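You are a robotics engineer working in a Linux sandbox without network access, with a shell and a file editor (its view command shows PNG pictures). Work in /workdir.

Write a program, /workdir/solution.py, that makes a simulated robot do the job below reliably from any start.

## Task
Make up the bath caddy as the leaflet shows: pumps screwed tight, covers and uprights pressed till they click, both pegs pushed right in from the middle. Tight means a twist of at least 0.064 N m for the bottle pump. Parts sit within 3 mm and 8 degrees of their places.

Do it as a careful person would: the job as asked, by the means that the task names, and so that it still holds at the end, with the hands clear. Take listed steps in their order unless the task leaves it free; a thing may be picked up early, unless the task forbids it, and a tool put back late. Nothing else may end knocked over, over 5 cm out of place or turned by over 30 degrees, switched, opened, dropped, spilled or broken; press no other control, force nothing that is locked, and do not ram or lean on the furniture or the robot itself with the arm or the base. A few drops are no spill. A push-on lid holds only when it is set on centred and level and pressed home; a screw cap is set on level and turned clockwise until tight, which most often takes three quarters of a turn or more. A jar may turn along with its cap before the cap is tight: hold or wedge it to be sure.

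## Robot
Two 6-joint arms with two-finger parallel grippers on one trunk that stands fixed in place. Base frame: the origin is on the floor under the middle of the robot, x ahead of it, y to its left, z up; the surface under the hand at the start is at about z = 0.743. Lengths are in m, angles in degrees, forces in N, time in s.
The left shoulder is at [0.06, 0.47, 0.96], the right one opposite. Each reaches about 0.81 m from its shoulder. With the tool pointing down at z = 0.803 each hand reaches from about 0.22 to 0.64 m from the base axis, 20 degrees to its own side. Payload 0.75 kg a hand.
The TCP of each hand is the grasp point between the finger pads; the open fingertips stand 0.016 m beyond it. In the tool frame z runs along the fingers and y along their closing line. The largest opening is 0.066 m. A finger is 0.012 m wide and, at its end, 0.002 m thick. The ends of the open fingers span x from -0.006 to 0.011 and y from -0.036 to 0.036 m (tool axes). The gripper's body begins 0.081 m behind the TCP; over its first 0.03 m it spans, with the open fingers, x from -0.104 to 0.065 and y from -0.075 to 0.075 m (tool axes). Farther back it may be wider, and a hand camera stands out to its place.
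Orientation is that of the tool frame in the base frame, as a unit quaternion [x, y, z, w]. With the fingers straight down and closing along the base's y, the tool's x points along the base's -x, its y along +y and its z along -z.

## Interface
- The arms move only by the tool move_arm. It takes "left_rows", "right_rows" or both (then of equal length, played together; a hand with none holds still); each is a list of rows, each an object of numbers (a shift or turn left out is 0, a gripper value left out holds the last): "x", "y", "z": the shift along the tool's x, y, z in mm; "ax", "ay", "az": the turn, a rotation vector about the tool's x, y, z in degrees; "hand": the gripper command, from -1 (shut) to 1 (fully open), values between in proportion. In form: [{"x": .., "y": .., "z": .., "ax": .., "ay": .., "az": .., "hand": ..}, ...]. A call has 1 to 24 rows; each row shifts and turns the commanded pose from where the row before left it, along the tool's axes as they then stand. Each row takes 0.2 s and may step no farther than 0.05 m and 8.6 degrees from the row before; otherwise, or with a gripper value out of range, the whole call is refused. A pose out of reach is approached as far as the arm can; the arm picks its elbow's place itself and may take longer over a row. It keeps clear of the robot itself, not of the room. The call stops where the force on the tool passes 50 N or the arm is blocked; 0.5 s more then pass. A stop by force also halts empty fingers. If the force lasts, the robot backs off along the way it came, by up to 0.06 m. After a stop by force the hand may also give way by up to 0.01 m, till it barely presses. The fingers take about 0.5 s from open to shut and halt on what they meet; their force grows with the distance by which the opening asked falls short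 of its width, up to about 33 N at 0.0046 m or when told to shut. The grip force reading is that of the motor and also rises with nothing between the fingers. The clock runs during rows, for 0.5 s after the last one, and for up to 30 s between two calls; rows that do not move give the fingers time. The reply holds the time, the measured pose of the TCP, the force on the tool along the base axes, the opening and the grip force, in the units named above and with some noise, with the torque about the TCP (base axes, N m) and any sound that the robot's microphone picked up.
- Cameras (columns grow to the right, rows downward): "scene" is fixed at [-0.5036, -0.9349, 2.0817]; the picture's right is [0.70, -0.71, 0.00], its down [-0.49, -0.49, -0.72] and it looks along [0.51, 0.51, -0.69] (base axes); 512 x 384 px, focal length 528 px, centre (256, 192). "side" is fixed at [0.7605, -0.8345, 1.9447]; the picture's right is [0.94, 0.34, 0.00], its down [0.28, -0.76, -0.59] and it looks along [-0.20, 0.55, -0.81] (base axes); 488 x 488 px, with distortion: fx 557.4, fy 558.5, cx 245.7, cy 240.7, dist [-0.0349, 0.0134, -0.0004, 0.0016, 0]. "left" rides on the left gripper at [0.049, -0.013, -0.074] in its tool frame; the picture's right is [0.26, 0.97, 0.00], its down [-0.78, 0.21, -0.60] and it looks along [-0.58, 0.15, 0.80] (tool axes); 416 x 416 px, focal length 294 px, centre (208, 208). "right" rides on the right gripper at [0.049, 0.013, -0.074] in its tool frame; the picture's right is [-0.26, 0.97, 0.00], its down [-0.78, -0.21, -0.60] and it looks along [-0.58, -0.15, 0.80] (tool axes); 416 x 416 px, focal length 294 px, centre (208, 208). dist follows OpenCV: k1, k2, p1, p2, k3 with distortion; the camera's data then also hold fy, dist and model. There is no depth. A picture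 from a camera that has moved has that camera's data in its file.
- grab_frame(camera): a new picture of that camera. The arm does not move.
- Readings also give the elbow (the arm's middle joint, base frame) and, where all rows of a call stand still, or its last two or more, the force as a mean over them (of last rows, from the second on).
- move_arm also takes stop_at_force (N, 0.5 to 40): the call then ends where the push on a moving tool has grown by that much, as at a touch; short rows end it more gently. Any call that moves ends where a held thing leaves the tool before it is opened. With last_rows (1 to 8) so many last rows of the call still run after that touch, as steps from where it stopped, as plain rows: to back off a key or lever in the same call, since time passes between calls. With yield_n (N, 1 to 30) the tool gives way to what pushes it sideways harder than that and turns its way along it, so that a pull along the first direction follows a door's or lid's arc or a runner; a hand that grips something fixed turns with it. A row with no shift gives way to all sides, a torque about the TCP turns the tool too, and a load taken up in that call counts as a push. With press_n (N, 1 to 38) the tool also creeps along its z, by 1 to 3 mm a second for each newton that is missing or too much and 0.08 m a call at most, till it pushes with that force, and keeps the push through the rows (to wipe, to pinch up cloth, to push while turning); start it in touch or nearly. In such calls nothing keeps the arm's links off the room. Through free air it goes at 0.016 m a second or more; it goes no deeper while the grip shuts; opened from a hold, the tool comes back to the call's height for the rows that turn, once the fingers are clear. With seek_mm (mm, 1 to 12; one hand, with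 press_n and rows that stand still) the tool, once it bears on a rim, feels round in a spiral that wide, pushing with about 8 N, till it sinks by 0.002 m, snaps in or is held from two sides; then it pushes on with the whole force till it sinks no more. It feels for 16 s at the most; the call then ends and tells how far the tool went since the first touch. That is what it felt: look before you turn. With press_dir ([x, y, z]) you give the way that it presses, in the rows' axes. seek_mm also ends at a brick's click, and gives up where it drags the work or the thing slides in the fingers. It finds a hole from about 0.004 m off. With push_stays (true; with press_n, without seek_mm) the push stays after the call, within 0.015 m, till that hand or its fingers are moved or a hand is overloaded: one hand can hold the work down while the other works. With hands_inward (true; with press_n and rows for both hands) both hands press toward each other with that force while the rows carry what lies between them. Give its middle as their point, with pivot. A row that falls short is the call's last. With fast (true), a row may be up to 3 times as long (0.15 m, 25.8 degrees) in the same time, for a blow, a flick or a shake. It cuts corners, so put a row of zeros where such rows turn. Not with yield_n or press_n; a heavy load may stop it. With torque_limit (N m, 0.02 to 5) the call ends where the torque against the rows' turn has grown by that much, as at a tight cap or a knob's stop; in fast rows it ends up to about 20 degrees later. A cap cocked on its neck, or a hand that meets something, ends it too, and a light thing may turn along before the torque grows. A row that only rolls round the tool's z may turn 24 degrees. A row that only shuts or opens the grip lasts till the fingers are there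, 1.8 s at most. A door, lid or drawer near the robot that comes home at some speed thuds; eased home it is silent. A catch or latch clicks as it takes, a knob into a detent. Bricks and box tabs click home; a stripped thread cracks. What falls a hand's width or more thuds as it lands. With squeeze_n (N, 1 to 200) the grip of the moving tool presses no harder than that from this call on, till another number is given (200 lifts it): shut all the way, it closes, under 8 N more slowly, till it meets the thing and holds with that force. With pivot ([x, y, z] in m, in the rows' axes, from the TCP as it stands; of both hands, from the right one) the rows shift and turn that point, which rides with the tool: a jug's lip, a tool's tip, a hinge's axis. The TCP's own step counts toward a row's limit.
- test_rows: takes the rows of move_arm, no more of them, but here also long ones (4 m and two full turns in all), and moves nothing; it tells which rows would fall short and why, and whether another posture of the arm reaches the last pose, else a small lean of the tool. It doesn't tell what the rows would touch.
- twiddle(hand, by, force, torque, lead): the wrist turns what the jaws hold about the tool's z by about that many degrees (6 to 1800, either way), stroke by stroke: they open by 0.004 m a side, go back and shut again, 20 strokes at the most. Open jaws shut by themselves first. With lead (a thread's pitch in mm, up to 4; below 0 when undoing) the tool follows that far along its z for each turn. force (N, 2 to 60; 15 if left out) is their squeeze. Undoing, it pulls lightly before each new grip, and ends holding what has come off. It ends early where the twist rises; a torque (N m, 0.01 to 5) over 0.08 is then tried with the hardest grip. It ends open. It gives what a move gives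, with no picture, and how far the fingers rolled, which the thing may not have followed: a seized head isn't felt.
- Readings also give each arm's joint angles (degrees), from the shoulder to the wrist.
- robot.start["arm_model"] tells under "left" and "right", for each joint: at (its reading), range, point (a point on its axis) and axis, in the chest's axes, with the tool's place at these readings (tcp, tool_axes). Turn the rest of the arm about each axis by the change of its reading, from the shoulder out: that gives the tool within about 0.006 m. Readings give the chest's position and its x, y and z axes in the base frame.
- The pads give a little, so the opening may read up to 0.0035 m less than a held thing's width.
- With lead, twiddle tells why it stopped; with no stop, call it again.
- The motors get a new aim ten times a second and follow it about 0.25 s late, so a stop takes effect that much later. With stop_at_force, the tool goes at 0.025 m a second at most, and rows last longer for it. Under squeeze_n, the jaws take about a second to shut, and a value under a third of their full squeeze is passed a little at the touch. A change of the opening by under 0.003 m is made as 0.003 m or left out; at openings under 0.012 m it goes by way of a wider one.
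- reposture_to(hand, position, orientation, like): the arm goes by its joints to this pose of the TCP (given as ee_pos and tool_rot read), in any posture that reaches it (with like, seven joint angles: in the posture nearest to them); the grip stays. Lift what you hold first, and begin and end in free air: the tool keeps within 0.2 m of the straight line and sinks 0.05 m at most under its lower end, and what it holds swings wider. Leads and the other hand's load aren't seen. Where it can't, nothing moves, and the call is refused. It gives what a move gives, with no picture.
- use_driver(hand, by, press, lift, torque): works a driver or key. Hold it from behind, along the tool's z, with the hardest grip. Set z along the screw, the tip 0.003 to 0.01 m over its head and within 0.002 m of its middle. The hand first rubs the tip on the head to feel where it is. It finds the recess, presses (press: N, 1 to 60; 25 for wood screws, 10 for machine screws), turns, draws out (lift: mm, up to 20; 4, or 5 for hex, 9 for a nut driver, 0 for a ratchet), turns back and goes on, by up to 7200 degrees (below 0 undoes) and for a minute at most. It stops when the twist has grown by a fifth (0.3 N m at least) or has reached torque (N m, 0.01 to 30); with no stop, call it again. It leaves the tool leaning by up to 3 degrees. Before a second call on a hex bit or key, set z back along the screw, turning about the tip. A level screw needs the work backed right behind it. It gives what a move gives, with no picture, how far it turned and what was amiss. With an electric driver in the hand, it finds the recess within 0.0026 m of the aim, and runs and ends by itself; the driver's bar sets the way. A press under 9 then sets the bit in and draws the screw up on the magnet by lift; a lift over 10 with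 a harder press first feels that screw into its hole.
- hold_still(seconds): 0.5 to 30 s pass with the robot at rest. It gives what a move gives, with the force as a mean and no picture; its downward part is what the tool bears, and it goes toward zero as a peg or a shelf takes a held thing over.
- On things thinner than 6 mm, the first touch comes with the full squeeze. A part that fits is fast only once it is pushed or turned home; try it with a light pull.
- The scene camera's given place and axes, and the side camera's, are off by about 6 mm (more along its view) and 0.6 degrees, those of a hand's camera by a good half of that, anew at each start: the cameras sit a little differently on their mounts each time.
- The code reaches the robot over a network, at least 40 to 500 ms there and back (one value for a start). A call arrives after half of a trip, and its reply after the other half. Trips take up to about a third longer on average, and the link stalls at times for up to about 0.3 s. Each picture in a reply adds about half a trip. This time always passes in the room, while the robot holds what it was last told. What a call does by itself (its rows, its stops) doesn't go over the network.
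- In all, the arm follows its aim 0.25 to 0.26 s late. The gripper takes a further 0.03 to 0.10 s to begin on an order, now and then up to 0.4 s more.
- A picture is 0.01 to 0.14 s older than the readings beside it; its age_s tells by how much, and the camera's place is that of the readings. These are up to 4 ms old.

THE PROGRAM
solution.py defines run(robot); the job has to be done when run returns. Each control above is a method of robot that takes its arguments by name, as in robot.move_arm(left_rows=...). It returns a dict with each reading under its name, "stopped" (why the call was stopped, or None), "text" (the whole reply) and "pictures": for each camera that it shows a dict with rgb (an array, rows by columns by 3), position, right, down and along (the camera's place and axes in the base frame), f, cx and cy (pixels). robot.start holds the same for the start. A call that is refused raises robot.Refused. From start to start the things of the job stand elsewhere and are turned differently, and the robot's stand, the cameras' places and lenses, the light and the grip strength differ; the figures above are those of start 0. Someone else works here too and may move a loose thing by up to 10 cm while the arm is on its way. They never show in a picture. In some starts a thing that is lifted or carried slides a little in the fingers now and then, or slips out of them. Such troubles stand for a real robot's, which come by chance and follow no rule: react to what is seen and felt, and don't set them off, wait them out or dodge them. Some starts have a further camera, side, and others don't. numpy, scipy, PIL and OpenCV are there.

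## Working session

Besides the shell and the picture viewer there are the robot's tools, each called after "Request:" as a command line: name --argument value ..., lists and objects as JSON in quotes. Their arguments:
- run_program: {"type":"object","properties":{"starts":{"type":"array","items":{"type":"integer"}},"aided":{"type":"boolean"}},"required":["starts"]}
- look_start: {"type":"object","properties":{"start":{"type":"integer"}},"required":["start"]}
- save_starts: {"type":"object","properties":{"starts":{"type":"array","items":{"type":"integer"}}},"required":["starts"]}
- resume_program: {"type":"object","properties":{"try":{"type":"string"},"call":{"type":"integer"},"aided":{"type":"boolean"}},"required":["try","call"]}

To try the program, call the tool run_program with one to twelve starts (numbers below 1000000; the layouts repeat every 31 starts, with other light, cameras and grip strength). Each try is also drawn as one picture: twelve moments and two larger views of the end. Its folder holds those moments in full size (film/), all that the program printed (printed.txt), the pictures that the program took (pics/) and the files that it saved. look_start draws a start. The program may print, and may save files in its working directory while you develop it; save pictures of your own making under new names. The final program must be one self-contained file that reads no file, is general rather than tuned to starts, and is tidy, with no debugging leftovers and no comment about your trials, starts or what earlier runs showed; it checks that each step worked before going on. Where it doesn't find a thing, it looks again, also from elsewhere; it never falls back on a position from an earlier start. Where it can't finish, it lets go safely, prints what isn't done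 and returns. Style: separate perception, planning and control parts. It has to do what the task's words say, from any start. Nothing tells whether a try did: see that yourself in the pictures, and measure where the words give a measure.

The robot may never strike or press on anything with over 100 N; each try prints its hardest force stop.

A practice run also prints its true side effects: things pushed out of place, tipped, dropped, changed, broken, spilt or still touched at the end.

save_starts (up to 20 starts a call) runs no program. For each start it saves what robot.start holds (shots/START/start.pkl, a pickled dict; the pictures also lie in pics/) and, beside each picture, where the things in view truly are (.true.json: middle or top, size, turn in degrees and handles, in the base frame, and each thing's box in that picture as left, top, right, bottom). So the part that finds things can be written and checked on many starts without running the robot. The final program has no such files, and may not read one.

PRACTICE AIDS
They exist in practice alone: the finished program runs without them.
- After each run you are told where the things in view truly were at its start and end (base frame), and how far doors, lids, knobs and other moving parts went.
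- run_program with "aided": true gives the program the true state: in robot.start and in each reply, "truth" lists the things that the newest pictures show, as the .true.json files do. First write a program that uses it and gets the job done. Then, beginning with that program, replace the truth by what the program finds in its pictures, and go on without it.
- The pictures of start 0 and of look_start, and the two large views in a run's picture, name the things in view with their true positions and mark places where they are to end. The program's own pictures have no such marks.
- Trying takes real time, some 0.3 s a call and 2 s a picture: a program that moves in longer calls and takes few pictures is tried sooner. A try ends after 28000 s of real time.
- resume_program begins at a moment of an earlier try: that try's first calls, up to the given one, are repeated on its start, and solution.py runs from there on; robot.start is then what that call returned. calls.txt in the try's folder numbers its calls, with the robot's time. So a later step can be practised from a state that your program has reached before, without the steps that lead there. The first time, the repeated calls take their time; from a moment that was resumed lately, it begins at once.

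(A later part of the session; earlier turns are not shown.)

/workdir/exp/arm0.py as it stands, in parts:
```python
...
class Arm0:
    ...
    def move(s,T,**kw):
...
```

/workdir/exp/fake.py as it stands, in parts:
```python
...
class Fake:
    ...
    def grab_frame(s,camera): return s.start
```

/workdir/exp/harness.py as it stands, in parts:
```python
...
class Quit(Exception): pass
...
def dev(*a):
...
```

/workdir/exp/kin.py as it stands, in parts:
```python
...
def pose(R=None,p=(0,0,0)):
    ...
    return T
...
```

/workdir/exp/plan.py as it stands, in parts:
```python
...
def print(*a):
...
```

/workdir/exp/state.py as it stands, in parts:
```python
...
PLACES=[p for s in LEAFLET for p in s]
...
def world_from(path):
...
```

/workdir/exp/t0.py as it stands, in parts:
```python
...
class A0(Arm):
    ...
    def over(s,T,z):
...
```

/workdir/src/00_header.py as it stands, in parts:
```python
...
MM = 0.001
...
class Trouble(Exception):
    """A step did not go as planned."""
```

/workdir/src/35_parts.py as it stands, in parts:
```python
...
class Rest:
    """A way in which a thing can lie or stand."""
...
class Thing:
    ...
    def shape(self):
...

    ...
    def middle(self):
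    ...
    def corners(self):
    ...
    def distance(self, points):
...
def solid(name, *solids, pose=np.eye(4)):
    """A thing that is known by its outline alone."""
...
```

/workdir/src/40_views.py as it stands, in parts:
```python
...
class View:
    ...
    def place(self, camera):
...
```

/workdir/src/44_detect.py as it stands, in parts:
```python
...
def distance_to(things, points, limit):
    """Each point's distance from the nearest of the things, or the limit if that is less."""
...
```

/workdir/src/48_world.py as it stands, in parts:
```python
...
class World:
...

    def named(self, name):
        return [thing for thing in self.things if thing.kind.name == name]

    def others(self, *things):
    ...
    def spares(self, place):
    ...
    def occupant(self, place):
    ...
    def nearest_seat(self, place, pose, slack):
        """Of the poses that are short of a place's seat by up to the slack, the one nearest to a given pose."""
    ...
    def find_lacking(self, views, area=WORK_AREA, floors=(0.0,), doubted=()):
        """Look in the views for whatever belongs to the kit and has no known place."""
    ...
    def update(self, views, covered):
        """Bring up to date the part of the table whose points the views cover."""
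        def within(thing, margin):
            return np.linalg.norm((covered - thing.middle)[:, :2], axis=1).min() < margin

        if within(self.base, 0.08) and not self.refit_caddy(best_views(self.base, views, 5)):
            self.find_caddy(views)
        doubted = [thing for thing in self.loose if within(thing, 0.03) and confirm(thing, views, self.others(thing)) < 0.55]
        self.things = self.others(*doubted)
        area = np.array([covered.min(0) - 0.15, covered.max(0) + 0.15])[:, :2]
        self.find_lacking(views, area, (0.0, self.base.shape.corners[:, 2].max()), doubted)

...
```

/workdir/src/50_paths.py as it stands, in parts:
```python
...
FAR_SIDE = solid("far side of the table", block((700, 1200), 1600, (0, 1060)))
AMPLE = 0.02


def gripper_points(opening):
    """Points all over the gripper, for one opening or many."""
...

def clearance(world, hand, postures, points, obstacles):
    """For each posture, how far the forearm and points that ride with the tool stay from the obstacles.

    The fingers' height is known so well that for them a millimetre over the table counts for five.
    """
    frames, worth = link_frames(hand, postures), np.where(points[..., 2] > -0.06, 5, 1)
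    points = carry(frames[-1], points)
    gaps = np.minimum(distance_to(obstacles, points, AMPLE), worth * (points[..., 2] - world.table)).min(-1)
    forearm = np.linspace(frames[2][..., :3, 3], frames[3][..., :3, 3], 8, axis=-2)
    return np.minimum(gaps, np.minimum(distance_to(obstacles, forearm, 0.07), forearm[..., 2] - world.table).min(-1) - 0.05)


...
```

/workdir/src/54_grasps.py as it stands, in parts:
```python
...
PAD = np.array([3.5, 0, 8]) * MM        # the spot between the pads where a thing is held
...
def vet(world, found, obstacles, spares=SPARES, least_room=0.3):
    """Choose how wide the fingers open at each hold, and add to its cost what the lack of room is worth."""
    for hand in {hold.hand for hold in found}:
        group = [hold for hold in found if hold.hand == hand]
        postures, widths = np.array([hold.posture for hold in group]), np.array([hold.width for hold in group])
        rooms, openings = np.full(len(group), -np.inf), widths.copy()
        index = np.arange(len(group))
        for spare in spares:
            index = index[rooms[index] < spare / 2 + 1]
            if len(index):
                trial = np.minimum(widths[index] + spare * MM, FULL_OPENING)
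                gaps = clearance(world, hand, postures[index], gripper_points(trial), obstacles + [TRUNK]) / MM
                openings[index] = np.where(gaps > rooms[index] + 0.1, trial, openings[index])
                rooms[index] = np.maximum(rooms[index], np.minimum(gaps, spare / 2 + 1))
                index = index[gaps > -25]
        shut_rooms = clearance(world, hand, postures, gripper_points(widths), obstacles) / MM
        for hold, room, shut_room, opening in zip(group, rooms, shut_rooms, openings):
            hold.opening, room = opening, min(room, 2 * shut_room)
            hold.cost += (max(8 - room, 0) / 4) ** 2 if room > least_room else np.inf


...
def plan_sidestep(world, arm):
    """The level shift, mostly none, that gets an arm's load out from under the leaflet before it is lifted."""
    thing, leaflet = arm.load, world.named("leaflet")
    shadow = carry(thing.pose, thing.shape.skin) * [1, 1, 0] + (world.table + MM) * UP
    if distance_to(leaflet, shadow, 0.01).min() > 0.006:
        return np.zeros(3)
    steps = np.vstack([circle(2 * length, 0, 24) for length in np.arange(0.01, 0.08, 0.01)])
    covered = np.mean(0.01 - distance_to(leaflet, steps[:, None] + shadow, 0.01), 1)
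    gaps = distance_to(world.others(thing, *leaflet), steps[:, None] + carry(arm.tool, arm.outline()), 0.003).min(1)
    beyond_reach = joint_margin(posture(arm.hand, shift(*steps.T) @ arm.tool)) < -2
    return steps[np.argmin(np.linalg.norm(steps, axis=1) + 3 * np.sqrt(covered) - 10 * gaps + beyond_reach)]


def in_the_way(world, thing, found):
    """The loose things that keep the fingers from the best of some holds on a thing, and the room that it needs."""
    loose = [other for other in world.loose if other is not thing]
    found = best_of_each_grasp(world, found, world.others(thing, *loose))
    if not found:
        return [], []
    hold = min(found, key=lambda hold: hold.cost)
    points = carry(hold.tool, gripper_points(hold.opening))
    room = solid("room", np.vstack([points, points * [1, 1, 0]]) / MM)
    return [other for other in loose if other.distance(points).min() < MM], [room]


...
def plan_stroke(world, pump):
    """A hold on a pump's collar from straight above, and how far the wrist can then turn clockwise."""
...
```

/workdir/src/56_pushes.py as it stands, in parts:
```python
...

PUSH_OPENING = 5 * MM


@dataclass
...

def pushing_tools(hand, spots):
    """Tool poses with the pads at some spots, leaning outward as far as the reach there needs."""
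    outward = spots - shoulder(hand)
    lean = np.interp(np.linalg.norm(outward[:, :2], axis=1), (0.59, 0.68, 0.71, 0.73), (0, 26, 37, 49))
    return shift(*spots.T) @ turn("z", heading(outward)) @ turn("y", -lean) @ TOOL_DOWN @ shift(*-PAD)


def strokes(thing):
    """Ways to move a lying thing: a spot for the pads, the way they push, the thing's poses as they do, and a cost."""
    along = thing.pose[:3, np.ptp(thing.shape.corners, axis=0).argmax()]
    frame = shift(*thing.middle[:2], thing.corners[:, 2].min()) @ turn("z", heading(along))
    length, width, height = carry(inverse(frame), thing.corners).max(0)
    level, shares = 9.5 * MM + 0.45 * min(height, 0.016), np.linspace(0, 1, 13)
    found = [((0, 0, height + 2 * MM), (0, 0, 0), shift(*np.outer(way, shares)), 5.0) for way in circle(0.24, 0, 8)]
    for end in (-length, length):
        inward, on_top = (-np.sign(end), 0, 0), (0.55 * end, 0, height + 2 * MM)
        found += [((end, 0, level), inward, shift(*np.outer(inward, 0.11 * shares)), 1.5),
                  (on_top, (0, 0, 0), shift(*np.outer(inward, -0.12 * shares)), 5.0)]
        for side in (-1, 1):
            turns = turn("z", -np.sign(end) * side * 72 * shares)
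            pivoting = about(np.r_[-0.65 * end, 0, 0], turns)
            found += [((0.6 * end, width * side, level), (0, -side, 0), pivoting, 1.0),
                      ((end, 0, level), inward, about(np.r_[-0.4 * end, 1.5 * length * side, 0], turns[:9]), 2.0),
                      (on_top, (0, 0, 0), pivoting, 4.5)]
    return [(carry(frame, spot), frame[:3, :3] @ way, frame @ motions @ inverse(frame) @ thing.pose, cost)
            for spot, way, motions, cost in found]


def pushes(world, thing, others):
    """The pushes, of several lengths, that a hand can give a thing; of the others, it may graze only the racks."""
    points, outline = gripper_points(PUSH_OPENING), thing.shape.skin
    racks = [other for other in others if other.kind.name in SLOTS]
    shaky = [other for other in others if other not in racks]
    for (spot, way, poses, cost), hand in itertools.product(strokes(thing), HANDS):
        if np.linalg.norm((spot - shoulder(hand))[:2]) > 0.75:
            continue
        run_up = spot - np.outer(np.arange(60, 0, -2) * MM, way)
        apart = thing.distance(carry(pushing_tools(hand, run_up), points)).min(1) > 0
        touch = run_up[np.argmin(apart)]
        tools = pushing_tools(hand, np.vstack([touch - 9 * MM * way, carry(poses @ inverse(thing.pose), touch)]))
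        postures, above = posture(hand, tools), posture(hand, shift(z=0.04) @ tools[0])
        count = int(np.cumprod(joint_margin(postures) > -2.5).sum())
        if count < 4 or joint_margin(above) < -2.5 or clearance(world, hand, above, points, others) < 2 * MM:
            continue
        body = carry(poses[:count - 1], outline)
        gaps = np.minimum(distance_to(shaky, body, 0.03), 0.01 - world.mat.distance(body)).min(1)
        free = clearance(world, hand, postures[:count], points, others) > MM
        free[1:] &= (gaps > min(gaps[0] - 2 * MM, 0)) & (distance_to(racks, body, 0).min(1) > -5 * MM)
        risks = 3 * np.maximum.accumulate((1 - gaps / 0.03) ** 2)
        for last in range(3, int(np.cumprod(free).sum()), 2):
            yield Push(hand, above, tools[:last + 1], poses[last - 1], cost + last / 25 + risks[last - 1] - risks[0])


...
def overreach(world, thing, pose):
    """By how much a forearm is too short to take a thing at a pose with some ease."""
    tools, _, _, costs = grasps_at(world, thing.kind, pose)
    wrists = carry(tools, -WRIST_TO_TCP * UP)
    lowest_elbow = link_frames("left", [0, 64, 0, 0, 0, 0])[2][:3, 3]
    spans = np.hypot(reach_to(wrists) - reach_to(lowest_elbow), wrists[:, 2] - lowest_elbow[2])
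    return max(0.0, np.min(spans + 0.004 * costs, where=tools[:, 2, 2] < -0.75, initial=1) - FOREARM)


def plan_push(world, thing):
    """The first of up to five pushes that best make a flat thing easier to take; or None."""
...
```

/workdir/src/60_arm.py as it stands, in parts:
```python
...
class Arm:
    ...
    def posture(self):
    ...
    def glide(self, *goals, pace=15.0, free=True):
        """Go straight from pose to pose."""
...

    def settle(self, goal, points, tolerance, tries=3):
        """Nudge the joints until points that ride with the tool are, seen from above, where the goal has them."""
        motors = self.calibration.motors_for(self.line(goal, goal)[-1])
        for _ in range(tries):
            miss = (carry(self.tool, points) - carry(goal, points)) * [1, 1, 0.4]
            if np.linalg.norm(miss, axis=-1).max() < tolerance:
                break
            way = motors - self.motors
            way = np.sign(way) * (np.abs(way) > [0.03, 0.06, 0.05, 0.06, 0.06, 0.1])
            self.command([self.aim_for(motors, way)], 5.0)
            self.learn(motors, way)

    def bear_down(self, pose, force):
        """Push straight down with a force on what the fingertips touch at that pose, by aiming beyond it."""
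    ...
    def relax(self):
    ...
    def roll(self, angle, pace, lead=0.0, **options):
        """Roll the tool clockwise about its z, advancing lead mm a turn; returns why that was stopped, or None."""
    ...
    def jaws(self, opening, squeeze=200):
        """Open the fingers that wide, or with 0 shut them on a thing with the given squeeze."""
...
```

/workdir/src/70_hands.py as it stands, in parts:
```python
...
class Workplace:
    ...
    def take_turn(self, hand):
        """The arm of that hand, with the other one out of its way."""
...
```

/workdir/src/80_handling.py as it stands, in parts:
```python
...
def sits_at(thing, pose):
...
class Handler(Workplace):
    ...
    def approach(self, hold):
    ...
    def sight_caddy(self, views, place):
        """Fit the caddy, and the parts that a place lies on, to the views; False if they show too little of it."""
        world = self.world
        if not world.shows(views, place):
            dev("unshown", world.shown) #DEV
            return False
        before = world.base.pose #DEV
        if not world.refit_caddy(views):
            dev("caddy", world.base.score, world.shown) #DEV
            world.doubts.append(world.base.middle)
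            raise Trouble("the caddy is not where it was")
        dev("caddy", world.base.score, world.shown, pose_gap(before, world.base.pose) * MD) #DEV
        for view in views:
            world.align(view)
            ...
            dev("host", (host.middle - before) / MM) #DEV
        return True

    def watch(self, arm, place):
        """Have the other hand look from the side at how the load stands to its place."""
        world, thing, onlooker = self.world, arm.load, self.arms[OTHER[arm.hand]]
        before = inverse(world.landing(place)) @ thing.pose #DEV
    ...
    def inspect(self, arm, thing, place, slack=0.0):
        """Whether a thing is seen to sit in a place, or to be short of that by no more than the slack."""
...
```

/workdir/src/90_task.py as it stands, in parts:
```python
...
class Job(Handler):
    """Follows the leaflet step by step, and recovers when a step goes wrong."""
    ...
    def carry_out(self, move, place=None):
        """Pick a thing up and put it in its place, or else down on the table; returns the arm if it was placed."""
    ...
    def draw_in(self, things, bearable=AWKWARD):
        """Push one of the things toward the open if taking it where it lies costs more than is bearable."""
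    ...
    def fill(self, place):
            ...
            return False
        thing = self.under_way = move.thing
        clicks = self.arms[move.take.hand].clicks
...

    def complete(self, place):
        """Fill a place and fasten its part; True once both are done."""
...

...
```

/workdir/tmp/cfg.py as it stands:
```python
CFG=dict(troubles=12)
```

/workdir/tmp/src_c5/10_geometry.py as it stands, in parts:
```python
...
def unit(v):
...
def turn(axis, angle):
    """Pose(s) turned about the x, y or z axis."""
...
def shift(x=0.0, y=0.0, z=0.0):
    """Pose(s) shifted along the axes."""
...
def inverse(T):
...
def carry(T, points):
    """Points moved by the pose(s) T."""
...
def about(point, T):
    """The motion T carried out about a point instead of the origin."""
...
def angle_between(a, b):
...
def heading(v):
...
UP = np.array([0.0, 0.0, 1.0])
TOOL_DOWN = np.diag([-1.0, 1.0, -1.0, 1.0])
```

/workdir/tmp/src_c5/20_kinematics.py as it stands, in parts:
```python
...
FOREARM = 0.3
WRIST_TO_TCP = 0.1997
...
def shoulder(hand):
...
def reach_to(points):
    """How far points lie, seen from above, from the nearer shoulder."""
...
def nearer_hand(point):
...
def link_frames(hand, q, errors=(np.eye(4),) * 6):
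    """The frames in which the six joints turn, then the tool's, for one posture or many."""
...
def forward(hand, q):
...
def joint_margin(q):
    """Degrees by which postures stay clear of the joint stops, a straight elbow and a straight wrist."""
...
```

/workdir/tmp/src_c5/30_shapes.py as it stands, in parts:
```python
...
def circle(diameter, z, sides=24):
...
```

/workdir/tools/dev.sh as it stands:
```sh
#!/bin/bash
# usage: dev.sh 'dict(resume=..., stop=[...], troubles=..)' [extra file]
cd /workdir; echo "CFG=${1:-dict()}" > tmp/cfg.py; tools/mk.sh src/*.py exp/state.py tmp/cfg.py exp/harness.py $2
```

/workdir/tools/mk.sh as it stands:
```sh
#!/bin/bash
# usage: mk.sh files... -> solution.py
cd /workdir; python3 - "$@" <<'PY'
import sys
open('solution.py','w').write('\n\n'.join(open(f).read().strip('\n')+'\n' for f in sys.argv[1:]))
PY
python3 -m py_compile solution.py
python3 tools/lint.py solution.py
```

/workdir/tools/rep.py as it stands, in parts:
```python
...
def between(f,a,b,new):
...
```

```bash
cd /workdir; export OMP_NUM_THREADS=1; sed -n 133,140p src/35_parts.py; grep -n "way_up\|shift(z=0.04) @ arm.tool" src/80_handling.py | cut -c1-120; sed -n 160,237p src/44_detect.py
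```

```text
def upright_kind():
    hole = [np.c_[np.full(4, 5.8 * s), rim(0, 163.6, 9.5, 9.3, 0)[::s, :2]] for s in (-1, 1)]
    shape = Shape([block(11.7, 26.1, (0, 22)), block(15.8, 34.2, (22, 147)), block(11.6, 24.2, (147, 176.5))], hole, 3)
    rests = (Rest(turn("y", 90)), Rest(period=180, hidden=28, firm=False), Rest(turn("x", 90)))
    pinches = (*(Pinch((0, 0, z), "y", 34, abs(z - 110) / 50) for z in (35, 62, 90, 115, 137)),
               *(Pinch((0, 0, z), "x", 16, (130 - z) / 50) for z in (35, 65, 100, 130)),
               Pinch((0, 0, 10), "y", 26, 3), Pinch((0, 0, 165), "y", 24, 2))
    return Kind("upright", shape, ("wood",), 180, rests, pinches)
105:        for stage in shift(*np.outer(hold.way_up, (0.72, 0.36, 0))) @ goal:
134:        arm.glide(shift(*0.02 * unit(hold.way_up)) @ start, free=False)
140:        arm.glide(shift(*hold.way_up) @ start)
147:        arm.glide(shift(*hold.way_up) @ arm.tool)
173:        arm.glide(shift(z=0.04) @ arm.tool)
279:        arm.glide(shift(*hold.way_up) @ arm.tool)
323:        arm.glide(shift(*hold.way_up) @ arm.tool)
341:        arm.glide(shift(*hold.way_up) @ arm.tool)
    return gaps.reshape(points.shape[:-1])


def colour_support(thing, views, others):
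    """The shares of a thing's pictured body that show its own colours, and that show the mat."""
    core = carry(thing.pose, thing.shape.core)
    labels = np.concatenate([sample(view.labels, view.project(core), cv2.INTER_NEAREST)
                             * unhidden(core, view.eye, others) for view in views])
    shares = np.bincount(labels, minlength=len(LABELS)) / max(np.count_nonzero(labels), 1)
    return sum(shares[LABELS.index(colour)] for colour in thing.kind.colours), shares[LABELS.index("mat")]


def confirm(thing, views, others):
    """Fit a thing to the views, and score from 0 to 1 how well they bear it out."""
    views = best_views(thing, views, 7)
    thing.score = 0.0
    if not views:
        return 0.0
    spread = leeway() if thing.rest.firm else leeway(10, 1, 4)
    before, edges = 0.25, fit_things([thing], views, others, spread, (7, 4, 2))
    while edges > before + 0.03:
        before, edges = edges, fit_things([thing], views, others, spread, (4, 3, 2))
    if edges > 0.4:
        edges = fit_lengthwise(thing, views, others, spread)
    own, mat = colour_support(thing, views, others)
    thing.score = edges * min(1.0, 0.3 + own / 0.6) * max(0.0, 1 - mat)
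    return thing.score


def streakiness(cover, views, others):
    """How uneven the shades are across a cover's bottom end: its open end shows the streaks inside."""
    radius, outward = cover.shape.corners[:, 0].max(), -cover.pose[:3, 2]
    disc = carry(cover.pose, np.vstack([circle(0.52 * radius * ring, 0, 6 * ring) for ring in (1, 2, 3)]))
    spreads, weights = [0.108], [1.0]
    for view in views:
        sight = view.eye - cover.pose[:3, 3]
        if unit(sight) @ outward > 0.25 and view.room_at(disc).min() > 1 and unhidden(disc, view.eye, others).all():
            spreads.append(log_colour(sample(view.image, view.project(disc)))[:, 2].std())
            weights.append((sight @ outward / (sight @ sight)) ** 2)
    return np.average(spreads, weights=weights)


def end_for_end(thing):
    """The pose of a thing turned over within its own outline."""
    return thing.pose @ about(thing.shape.middle, turn("x", 180))


def better_way_round(thing, views, others):
    """The thing, or the same turned end for end if the views bear that out better."""
    if thing.kind.name == "cover" and thing.rest.period:
        turned = Thing(thing.kind, end_for_end(thing), thing.rest, thing.score)
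        return max(thing, turned, key=lambda cover: streakiness(cover, views, others))
    turned = Thing(thing.kind, about(thing.middle, turn("z", 180)) @ thing.pose, thing.rest)
    return turned if thing.rest.period == 360 and confirm(turned, views, others) > thing.score else thing


def overlaps(thing, others):
    return np.mean(distance_to(others, carry(thing.pose, thing.shape.core), 0.0) < -MM) > 0.3


def detect(world, grid, kind, count, others, floors, hints):
    """Up to count things of a kind in the grid's views, apart from the others; the hints are tried first."""
    proposals = [proposal for floor in floors for rest in kind.rests
                 for proposal in propose(world, grid, kind, rest, floor, others, 20 + 5 * count)]
    proposals = hints + racked(world, kind) + [thing for _, thing in sorted(proposals, key=lambda pair: -pair[0])]
    rivals = [other for other in others if other is not world.base and kind.name not in dict(SLOTS.get(other.kind.name, ()))]
    tried, found = [], []
    while proposals and len(tried) < 25 + 15 * count and sum(thing.score > 0.6 for thing in found) < count:
        for thing in proposals[:4 + 5 * count]:
            confirm(thing, grid.views, others)
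            tried.append(thing)
        del proposals[:4 + 5 * count]
        found = []
        for thing in sorted(tried, key=lambda thing: -thing.score):
            if thing.score > 0.3 and len(found) < count and not overlaps(thing, rivals + found):
                found.append(thing)
    world.runner_up = max([t.score for t in tried if not overlaps(t, found)], default=0) #DEV
    return [better_way_round(thing, grid.views, others) for thing in found]
```

```bash
cd /workdir; export OMP_NUM_THREADS=1; grep -c "def rise" src/60_arm.py; tools/ed <<'E'
# berth round free-standing uprights
rep('48_','''    def named(self, name):''','''    def topples(self, thing):
        """Whether a thing is an upright that stands on the bare table, where the least touch knocks it over."""
        return (thing.kind.name == "upright" and not thing.place and abs(thing.pose[2, 2]) > 0.9
                and distance_to(self.fixtures, thing.pose[:3, 3] + 0.01 * UP, 1.0) > 0)

    def named(self, name):''')
rep('50_','AMPLE = 0.02\n','AMPLE = 0.02\nBERTH = 0.015       # how much more room is left round a thing that topples easily\n',
'''def clearance(world,''','''def room_from(world, obstacles, points):
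    """Each point's distance from the obstacles, less the berth that some of them need."""
    return np.minimum(distance_to(obstacles, points, AMPLE),
                      distance_to(filter(world.topples, obstacles), points, AMPLE + BERTH) - BERTH)


def clearance(world,''',
'np.minimum(distance_to(obstacles, points, AMPLE), worth','np.minimum(room_from(world, obstacles, points), worth')
rep('54_','''        shut_rooms = clearance(world, hand, postures, gripper_points(widths), obstacles) / MM
        for hold, room, shut_room, opening in zip(group, rooms, shut_rooms, openings):
            hold.opening, room = opening, min(room, 2 * shut_room)
''','''        for stage, opening in ((postures, widths), (np.array([hold.above for hold in group]), openings)):
            rooms = np.minimum(rooms, 2 * clearance(world, hand, stage, gripper_points(opening), obstacles) / MM)
        for hold, room, opening in zip(group, rooms, openings):
            hold.opening = opening
''','''    points = carry(hold.tool, gripper_points(hold.opening))
    room = solid("room", np.vstack([points, points * [1, 1, 0]]) / MM)
    return [other for other in loose if other.distance(points).min() < MM], [room]''',
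'''    points = np.vstack(carry(forward(hold.hand, np.array([hold.posture, hold.above])), gripper_points(hold.opening)))
    room = solid("room", np.vstack([points, points * [1, 1, 0]]) / MM)
    return [other for other in loose if room_from(world, [other], points).min() < 3 * MM], [room]''')
# rising never fails
rep('60_','''    def settle(self,''','''    def rise(self, way):
        """Go straight by a way, or by as much of it as the arm reaches."""
        goals = shift(*np.outer(way, np.linspace(0.1, 1, 10))) @ self.tool
        count = int(np.cumprod(joint_margin(posture(self.hand, goals)) > -4.5).sum())
        if count:
            self.glide(goals[count - 1])

    def settle(self,''')
s=open('src/80_handling.py').read().replace('arm.glide(shift(*hold.way_up) @ arm.tool)','arm.rise(hold.way_up)').replace('arm.glide(shift(z=0.04) @ arm.tool)','arm.rise(0.04 * UP)')
open('src/80_handling.py','w').write(s)
# a part that already lies in its place
between('90_','''        thing = self.under_way = move.thing''','''    def complete(''','''        self.under_way, clicks = move.thing, self.arms[move.take.hand].clicks
        arm = self.carry_out(move, place)
        return bool(arm) and self.accept(arm, move.thing, place, arm.clicks > clicks)

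    def accept(self, arm, thing, place, clicked=False):
        """Count a thing as part of the caddy, provided that it is seen to sit in its place."""
        thing.rest = Rest(firm=False)
        if not self.inspect(arm, thing, place, place.slack):
            raise Trouble(f"the {place} does not sit right")
        thing.place = place
        if not place.fastening or (place.fastening == "press" and clicked):
            self.finished.add(place)
        return True

''')
rep('90_','''            return True
        while self.draw_in(''','''            return True
        for thing in world.spares(place):
            if sits_at(thing, world.nearest_seat(place, thing.pose, place.slack)):
                return self.accept(self.take_turn(nearer_hand(thing.middle)), thing, place)
        while self.draw_in(''')
rep('54_','''    """The level shift, mostly none, that gets an arm's load out from under the leaflet before it is lifted."""
    thing, leaflet = arm.load, world.named("leaflet")
''','''    """The level shift, mostly none, that frees a load from under the leaflet, or a peg from its hole."""
    thing, leaflet = arm.load, world.named("leaflet")
    if thing.kind.name == "peg" and distance_to(world.named("upright"), thing.corners, 1.0).min() < MM:
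        return -0.03 * unit(thing.pose[:3, 0] * [1, 1, 0])
''')
rep('48_','''        self.find_lacking(views, area, (0.0, self.base.shape.corners[:, 2].max()), doubted)''',
'''        decks = [thing for thing in self.caddy if thing.kind.name in ("base", "handle")]
        self.find_lacking(views, area, [0.0] + [deck.corners[:, 2].max() - self.table for deck in decks], doubted)''')
# pushes
between('56_','def pushing_tools','def strokes','''def pushing_tools(hand, spots):
    """Tool poses with the pads at some spots, leaning outward as far as a low elbow needs to reach them."""
    outward, length = spots - shoulder(hand), WRIST_TO_TCP + PAD[2]
    ahead, below = np.linalg.norm(outward[:, :2], axis=1) - reach_to(LOW_ELBOW), LOW_ELBOW[2] - spots[:, 2]
    span = np.hypot(ahead, below)
    crook = np.arccos(np.minimum((span ** 2 + length ** 2 - FOREARM ** 2) / (2 * span * length), 0.9945))
    lean = np.degrees(np.maximum(np.arctan2(ahead, below) - crook, 0))
    return shift(*spots.T) @ turn("z", heading(outward)) @ turn("y", -lean) @ TOOL_DOWN @ shift(*-PAD)


''')
rep('56_','PUSH_OPENING = 5 * MM\n','PUSH_OPENING = 5 * MM\nLOW_ELBOW = link_frames("left", [0, 65, 0, 0, 0, 0])[2][:3, 3]\n',
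'''    lowest_elbow = link_frames("left", [0, 64, 0, 0, 0, 0])[2][:3, 3]
''','','reach_to(lowest_elbow), wrists[:, 2] - lowest_elbow[2]','reach_to(LOW_ELBOW), wrists[:, 2] - LOW_ELBOW[2]')
between('56_','    found = [((0, 0, height','    return [(carry(frame, spot)','''    found = [((0, 0, height + 2 * MM), (0, 0, 0), shift(*np.outer(way, shares)), 4.0) for way in circle(0.24, 0, 8)]
    for end in (-length, length):
        inward, on_top = (-np.sign(end), 0, 0), (0.58 * end, 0, height + 2 * MM)
        found += [((end, 0, level), inward, shift(*np.outer(inward, 0.11 * shares)), 1.5),
                  (on_top, (0, 0, 0), shift(*np.outer(inward, -0.12 * shares)), 4.0)]
        for side in (-1, 1):
            turns = turn("z", -np.sign(end) * side * 72 * shares)
            pivoting = about(np.r_[-0.65 * end, 0, 0], turns)
            found += [((0.6 * end, width * side, level), (0, -side, 0), pivoting, 1.0),
                      ((0.87 * end, width * side, level), (0, -side, 0), about(np.r_[-0.45 * end, 0, 0], turns), 1.5),
                      ((end, 0, level), inward, about(np.r_[-0.4 * end, 1.5 * length * side, 0], turns[:5]), 3.0),
                      (on_top, (0, 0, 0), pivoting, 3.5)]
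''')
rep('56_','''        count = int(np.cumprod(joint_margin(postures) > -2.5).sum())
        if count < 4 or joint_margin(above) < -2.5 or''','''        margins = np.minimum.accumulate(joint_margin(postures))
        count = np.count_nonzero(margins > -3)
        if count < 4 or joint_margin(above) < -4 or''',
'''        risks = 3 * np.maximum.accumulate((1 - gaps / 0.03) ** 2)
''','''        risks = 3 * np.maximum.accumulate((1 - gaps / 0.03) ** 2)
        risks += np.interp(margins[1:count], (-3, 1), (1.5, 0)) - risks[0]
''','cost + last / 25 + risks[last - 1] - risks[0])','cost + last / 25 + risks[last - 1])',
'posture(hand, shift(z=0.04) @ tools[0])','posture(hand, pushing_tools(hand, tools[:1] @ np.r_[PAD, 1] @ np.eye(4, 3) + 0.04 * UP)[0])')
rep('56_','''        tools = pushing_tools(hand, np.vstack([touch - 9 * MM * way, carry(poses @ inverse(thing.pose), touch)]))
        postures, above = posture(hand, tools), posture(hand, pushing_tools(hand, tools[:1] @ np.r_[PAD, 1] @ np.eye(4, 3) + 0.04 * UP)[0])
''','''        spots = np.vstack([touch - 9 * MM * way, carry(poses @ inverse(thing.pose), touch)])
        tools = pushing_tools(hand, spots)
        postures, above = posture(hand, tools), posture(hand, pushing_tools(hand, spots + 0.04 * UP)[0])
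''')
E
tools/dev.sh 'dict(troubles=12)'; cat > tmp/t.py <<'E'
exec(open('/workdir/exp/dev.py').read())
for z in (0.748,0.77):
    r=np.arange(0.58,0.751,0.01); T=pushing_tools('right',np.c_[0.06+r,-0.47+0*r,z+0*r]); q=posture('right',T)
    print(angle_between(T[:,:3,2],-UP).round()); print(joint_margin(q).round(1)); print(q[-5:,[1,4]].round(1).tolist())
for f in ('040_start48/cp917','040_start48/cp1075','040_start6/cp1208'):
    w=world_from(f'/workdir/runs/{f}.pkl'); t=w.spares([p for p in PLACES if p.part=='upright'][0])[0]; plan_push.chain=[],99,0
    plan_push(w,t); ch=plan_push.chain; print(f,ch[1:])
    for p in ch[0]: print('  ',p.hand,round(p.cost,1),(carry(p.outcome,t.shape.middle)*1000).round(),round(heading(p.outcome[:3,2])),joint_margin(posture(p.hand,p.tools)).min().round(1))
E
python tmp/t.py
```

```text
0
[ 0.  1.  4.  6.  9. 12. 15. 19. 22. 25. 29. 33. 38. 45. 50. 51. 51. 52.]
[ 3.3  0.6  0.6  0.7  0.7  0.8  0.8  0.9  1.   1.1  1.2  1.3  1.5  1.7 -4.2 -2.4 -4.8 -8.5]
[[65.3, 18.9], [66.3, 11.8], [68.9, 13.6], [71.8, 16.0], [75.5, 19.1]]
[ 0.  0.  2.  5.  8. 11. 14. 17. 20. 23. 27. 30. 34. 39. 45. 53. 53. 54.]
[ 5.3  1.3  0.3  0.4  0.4  0.5  0.5  0.6  0.7  0.8  0.9  1.1  1.2  1.4  1.6 -4.9 -2.9 -4.2]
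[[65.6, 32.4], [65.4, 23.9], [65.4, 11.1], [68.1, 13.1], [71.2, 15.7]]
040_start48/cp917 (np.float64(16.74563391394762), 144)
   right 1.7 [ 702. -142.  740.] 93 0.9
   right 4.5 [ 708. -242.  740.] 93 1.1
   right 4.5 [ 714. -362.  740.] 93 1.0
   right 1.9 [ 690. -355.  740.] 57 0.6
040_start48/cp1075 (99, 0)
040_start6/cp1208 (99, 0)
```

```bash
cd /workdir; export OMP_NUM_THREADS=1; tools/ed <<'E'
rep('56_','''    crook = np.arccos(np.minimum((span ** 2 + length ** 2 - FOREARM ** 2) / (2 * span * length), 0.9945))
    lean = np.degrees(np.maximum(np.arctan2(ahead, below) - crook, 0))
''','''    crook = np.degrees(np.arccos(np.minimum((span ** 2 + length ** 2 - FOREARM ** 2) / (2 * span * length), 1)))
    lean = np.maximum(np.degrees(np.arctan2(ahead, below)) - np.maximum(crook, 7.5), 0)     # the wrist stays bent
''')
E
tools/dev.sh 'dict(troubles=12)'; cat >> tmp/t.py <<'E'
w=world_from(f'/workdir/runs/040_start48/cp1075.pkl'); t=w.spares([p for p in PLACES if p.part=='upright'][0])[0]
for p in pushes(w,t,w.others(t)): print('  ',p.hand,round(p.cost,1),(carry(p.outcome,t.shape.middle)*1000).round(),round(heading(p.outcome[:3,2])), len(list(pushes(w,Thing(t.kind,p.outcome),w.others(t)))))
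E
python tmp/t.py
```

```text
[ 0.  1.  4.  6.  9. 12. 15. 19. 22. 25. 29. 33. 38. 45. 49. 49. 50. 50.]
[ 3.3  0.6  0.6  0.7  0.7  0.8  0.8  0.9  1.   1.1  1.2  1.3  1.5  1.7 -1.4 -2.4 -5.5 -9.6]
[[65.3, 18.9], [66.7, 14.6], [69.4, 16.5], [72.5, 19.0], [76.6, 22.5]]
[ 0.  0.  2.  5.  8. 11. 14. 17. 20. 23. 27. 30. 34. 39. 45. 51. 52. 52.]
[ 5.3  1.3  0.3  0.4  0.4  0.5  0.5  0.6  0.7  0.8  0.9  1.1  1.2  1.4  1.6 -2.1 -1.6 -4.9]
[[65.6, 32.4], [65.4, 23.9], [65.8, 13.9], [68.6, 16.0], [71.9, 18.8]]
040_start48/cp917 (np.float64(16.86442599868894), 150)
   right 3.3 [ 711. -143.  740.] 81 -1.5
   right 4.5 [ 696. -242.  740.] 81 0.9
   right 4.6 [ 677. -360.  740.] 81 0.7
   right 2.1 [ 660. -469.  740.] 81 0.7
   right 1.3 [ 637. -460.  740.] 57 0.6
040_start48/cp1075 (99, 0)
040_start6/cp1208 (99, 0)
```

```bash
cd /workdir; export OMP_NUM_THREADS=1; cat > tmp/x.py <<'E'
def experiment(job):
    w=job.world
    for name in ('front right pump','front left pump'):
        pump=w.occupant([p for p in PLACES if str(p)==name][0])
        hold,sweep=plan_stroke(w,pump); arm=job.approach(hold)
        def truth():
            r=arm.robot.grab_frame(camera=arm.hand); T=r['truth']; T=T if isinstance(T,list) else T['things']
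            T=[t for t in T if 'centre' in t and np.linalg.norm(np.array(t['centre'][:2])-pump.middle[:2])<0.01]
            return ' '.join(f"{t['name'][-4:]} {t['centre'][2]} y{t['yaw']:.0f} t{t.get('tilt')} {t.get('foot_top_z')}" for t in T)
        dev(name,truth())
        grip=hold.tool; arm.glide(shift(z=0.04)@grip,grip,pace=12.0); arm.settle(grip,np.zeros(3),MM); arm.jaws(0); dev('shut',arm.opening/MM,truth())
        arm.bear_down(arm.tool,8); r0=arm.motors[5]
        for i in range(9 if 'right' in name else 3):
            arm.roll(25,3,3.5); dev('roll',arm.motors[5]-r0,'torque',arm.torque,'lag',arm.aim[5]-arm.motors[5],arm.opening/MM,truth())
        arm.relax(); arm.jaws(hold.opening); arm.rise(hold.way_up); dev(truth())
    raise Quit()
Job.make_up_caddy=experiment
E
tools/dev.sh 'dict(resume="/workdir/runs/040_start8/cp827.pkl")' tmp/x.py; (tools/plans $(cat tmp/surveys.txt) > tmp/plans.txt 2>&1 &) ; grep -n "solution\|src" exp/dev.py | head -3 | cut -c1-200
```

```text
2:for f in sorted(glob.glob('/workdir/src/*.py')): exec(compile(open(f).read(),f,'exec'))
```

Request:
resume_program --try "040_start8" --call 827 --aided true

```text
start 8: the program ran to its end; ended at 1791 s after 55 calls; force stops 0; side effects: none; picture: runs/041_start8/film.png
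truly, at the start (base frame, m): caddy base middle [0.497, 0.066, 0.745], turned -89.0 degrees; blue refill bottle middle [0.302, 0.364, 0.774], turned 72.0 degrees; pink refill bottle middle [0.661, 0.01, 0.774], turned 117.0 degrees; green refill bottle middle [0.601, 0.163, 0.774], turned -4.0 degrees; yellow refill bottle middle [0.765, 0.395, 0.774], turned -33.0 degrees; orange wrapped soap middle [0.746, -0.299, 0.761], turned -117.0 degrees; black wrapped soap middle [0.382, -0.043, 0.761], turned 10.0 degrees; wooden bath token middle [0.606, -0.283, 0.768], turned -89.0 degrees; caddy handle middle [0.349, -0.251, 0.738], turned -73.0 degrees; locking peg middle [0.471, -0.191, 0.74], turned -106.0 degrees; locking peg middle [0.458, -0.288, 0.74], turned -180.0 degrees; bottle pump middle [0.552, 0.435, 0.745], turned -50.0 degrees; clear pump cover middle [0.355, 0.193, 0.75], turned -60.0 degrees; bottle pump middle [0.579, 0.322, 0.75], turned -50.0 degrees; clear pump cover middle [0.354, 0.268, 0.75], turned 89.0 degrees; bottle pump middle [0.491, 0.325, 0.785], turned -89.0 degrees
truly, at the end (base frame, m): caddy base middle [0.386, 0.008, 0.745], turned -98.0 degrees; blue refill bottle middle [0.43, 0.062, 0.78], turned 170.0 degrees; pink refill bottle middle [0.414, -0.055, 0.78], turned 171.0 degrees; green refill bottle middle [0.358, 0.072, 0.78], turned -99.0 degrees; yellow refill bottle middle [0.343, -0.045, 0.78], turned 172.0 degrees; orange wrapped soap middle [0.423, 0.003, 0.766], turned -98.0 degrees; black wrapped soap middle [0.351, 0.014, 0.766], turned 82.0 degrees; wooden bath token middle [0.387, 0.009, 0.771], turned -98.0 degrees; caddy handle middle [0.349, -0.251, 0.738], turned -73.0 degrees; locking peg middle [0.471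, -0.191, 0.74], turned -106.0 degrees; locking peg middle [0.458, -0.288, 0.74], turned -180.0 degrees; bottle pump middle [0.358, 0.072, 0.799], turned -51.0 degrees; clear pump cover middle [0.355, 0.193, 0.75], turned -60.0 degrees; bottle pump middle [0.414, -0.055, 0.799], turned -99.0 degrees; clear pump cover middle [0.354, 0.268, 0.75], turned 89.0 degrees; bottle pump middle [0.343, -0.045, 0.799], turned 23.0 degrees
done 11 of 20; troubles 0 cpu 4
```

```bash
cd /workdir; cut -d' ' -f3- runs/041_start8/log.txt | sed 's/ttle 0.78[^]]*\]//' | cut -c1-120
```

```text
front right pump  pump 0.801 y-160 t0 [0.754, 0.848]
shut 23.1  pump 0.801 y-160 t0 [0.754, 0.848]
roll 24.4 torque 0.11 lag 0.60 23.1  pump 0.801 y176 t0 [0.754, 0.847]
roll 49.2 torque 0.14 lag 0.80 23.1  pump 0.8 y151 t0 [0.754, 0.847]
roll 74.4 torque 0.13 lag 0.56 23.1  pump 0.8 y126 t0 [0.753, 0.847]
roll 98.9 torque 0.36 lag 1.09 23.1  pump 0.8 y104 t0 [0.753, 0.847]
roll 123.6 torque 0.37 lag 1.36 23.1  pump 0.8 y79 t0 [0.753, 0.847]
roll 148.7 torque 0.44 lag 1.25 23.1  pump 0.8 y55 t0 [0.753, 0.846]
roll 173.6 torque 0.58 lag 1.36 23.1  pump 0.799 y34 t0 [0.753, 0.846]
roll 199.6 torque 0.19 lag 0.38 22.7  pump 0.799 y20 t0 [0.753, 0.846]
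roll 224.3 torque 0.31 lag 0.65 20.6  pump 0.799 y20 t0 [0.752, 0.846]
 pump 0.799 y23 t0 [0.753, 0.846]
front left pump  pump 0.799 y-52 t0 [0.753, 0.846]
shut 23.4  pump 0.799 y-52 t0 [0.753, 0.846]
roll 24.1 torque 0.38 lag 0.95 23.4  pump 0.799 y-52 t0 [0.753, 0.846]
roll 49.4 torque 0.25 lag 0.62 23.4  pump 0.799 y-52 t0 [0.753, 0.846]
roll 74.0 torque 0.33 lag 1.06 21.7  pump 0.8 y-52 t0 [0.753, 0.846]
 pump 0.799 y-51 t0 [0.753, 0.846]
```

```bash
cd /workdir; grep -n "def bottle_kind" -A9 src/35_parts.py | cut -c1-170; grep -n "def pump_kind" -A10 src/35_parts.py | cut -c1-170; cat > exp/strokes.py <<'E'
import glob,sys
for f in sorted(sum((glob.glob(f'runs/{p}*/log.txt') for p in sys.argv[1:]),[])):
    out=[];z0=None
    for l in open(f):
        w=l.replace('[',' ').replace(']',' ').split()
        if len(w)<3: continue
        if w[2]=='inspect' and w[3]!='more':
            if out and out[-1].endswith('T'): out[-1]+=' z'+w[-1]+'\n   '
            z0=w[-1]
        if w[2]=='grip': g=w[5]
        if w[2]=='stroke': out.append((f'z{z0} ' if w[3]==w[4] else '')+f"({g}>{w[9]}){float(w[3]):.0f}"+('T' if w[6]=='True' else 's' if w[5]=='True' else ''))
    print(f.split('/')[1][9:],' '.join(out).rstrip())
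E
python exp/strokes.py 040
```

```text
111:def bottle_kind(colour):
112-    shape = Shape([block(41, 41, (0, 65.7)), drum(31.5, 65.7, 73.7), drum(18.4, 73.7, 87.8)], [circle(12.2, 87.8)])
113-    pinches = (Pinch((0, 0, 52), "y", 42), Pinch((0, 0, 60), "y", 42, 0.5),
114-               *(Pinch((0, 0, 83), "y", 18.4, 2.0, spin) for spin in range(0, 90, 15)))
115-    return Kind(f"{colour} bottle", shape, LOOKS.get(colour, (colour,)), 90, (Rest(period=90), Rest(turn("x", 90))), pinches, 18)
116-
117-
118-def pump_kind():
119-    shape = Shape([drum(4.2, 0, 59), drum(26.4, 59, 76.2), drum(8.2, 76.2, 83), drum(16, 83, 97.2)], pitch=3)
120-    rests = (Rest(period=0, lift=6.5, hidden=66, firm=False), Rest(turn("y", 91), firm=False),
118:def pump_kind():
119-    shape = Shape([drum(4.2, 0, 59), drum(26.4, 59, 76.2), drum(8.2, 76.2, 83), drum(16, 83, 97.2)], pitch=3)
120-    rests = (Rest(period=0, lift=6.5, hidden=66, firm=False), Rest(turn("y", 91), firm=False),
121-             Rest(turn("y", 104), firm=False))
122-    pinches = (Pinch((0, 0, 68.5), "y", 26), Pinch((0, 0, 72), "y", 26, 0.4),
123-               *(Pinch((0, 0, z), "y", 4.2, 4.5 - z / 20) for z in (8, 25, 42)))
124-    return Kind("pump", shape, ("white",), 0, rests, pinches, 18)
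125-
126-
127-def cover_kind():
128-    rests = (Rest(period=0), Rest(turn("y", 90), 180))
10 z6.1 (0.1>-2.4)319 (-2.3>-5)318 (0.4>0)42s (-0>-0.2)12T z0.3
    z4.6 (0.9>-1.7)318 (0.1>-2.6)318 (-0.8>-1.7)43s (-0.8>-0.8)12T z0.4
    z5.7 (-1.5>-5.1)318 (0.7>-2)318 (0>-0.2)45s (0.6>0.4)7T z0.3
    z6.1 (1.8>-1.9)318 (1.4>-1.6)318 (0.2>-0.2)56s (-0.5>-0.6)2T z0.1
48 z6.2 (0.2>-2.4)318 (-0.2>-3.2)319 (-0.2>-0.6)25s (-0.4>-0.5)1T z0.3
    z4.8 (0.7>-2.1)318 (0.6>-2.2)318 (0.6>0.3)25s (-0.1>-0.4)2T z-0.1
    z6.5 (-0.2>-3.4)317 (-0.2>-2.8)317 (0.4>-0.1)27s (-0.8>-0.9)2T z0.5
    z5.5 (0.7>-2.2)319 (0.9>-1.8)318 (0.7>0.4)24s (0.4>0.3)2T z0.6
5 z4.6 (-1.6>-3.4)318 (-1.4>-2.3)274s (-0.7>-0.8)2T z0.3
    z3.2 (0.4>-2.1)318 (0.3>-2.2)275s (-0.7>-0.7)1T z0.6
    z4.4 (-1.2>-3.6)318 (-0.7>-2.8)254s (-1.1>-1.5)21T z1.4
    z5.4 (-0.3>-3)318 (-0.3>-2.5)268s (-0.2>-0.3)6T z0.6
6 z6.7 (0.8>-2)318 (1.9>-1.9)318 (0.2>-1.2)188s (-0.3>-0.4)8T z0.5
    z6.6 (0.8>-1.9)318 (0.4>-2)318 (-0.7>0.6)116s (-0.2>0.4)32 (-0.5>-0.9)42s (-0.2>0.4)5T z0.6
    z6.2 (-0.6>-3.2)318 (0.1>-2.4)318 (-0.5>-1.7)192s (-0.5>-0.6)4T z-0.2
    z6.7 (0.4>-2.3)318 (0.5>-2.3)318 (-0.9>-2.1)116s (-1.7>-1.9)21T z1.2
8 z4.3 (-0.2>-4.7)319 (-0.3>-3.5)246s (1.9>0.3)33 (-0>-0.6)19s (1.4>-1.6)19T z0
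    z5.6 (0.5>-2.5)318 (0.9>-2.8)296s (1.2>-1.4)23T z-0.1
    z3.8 (-0.1>-3.1)318 (-0>-3.3)245s (-1.9>-2.3)33 (0.7>-0.1)26s (-1.1>-2.5)9T z0
    z4.4 (0.4>-4.7)318 (-1.1>-2.9)105s (-1.6>-1.7)31T z0.4
9 z6.1 (0.7>-2.1)318 (1.2>-1.7)308s (1.2>0.9)10T z-0
    z5.6 (-0>-3.1)318 (-0.7>-4.2)318s (-0.6>-1)2T z-0.4
    z5.2 (-0.8>-4)318 (-1.1>-4.3)309s (-0.3>-0.6)8T z-0.1
    z6 (-0.7>-3.6)319 (-0.4>-4)318 (0.1>-0.7)3s (1.3>1.1)2T z-0
```

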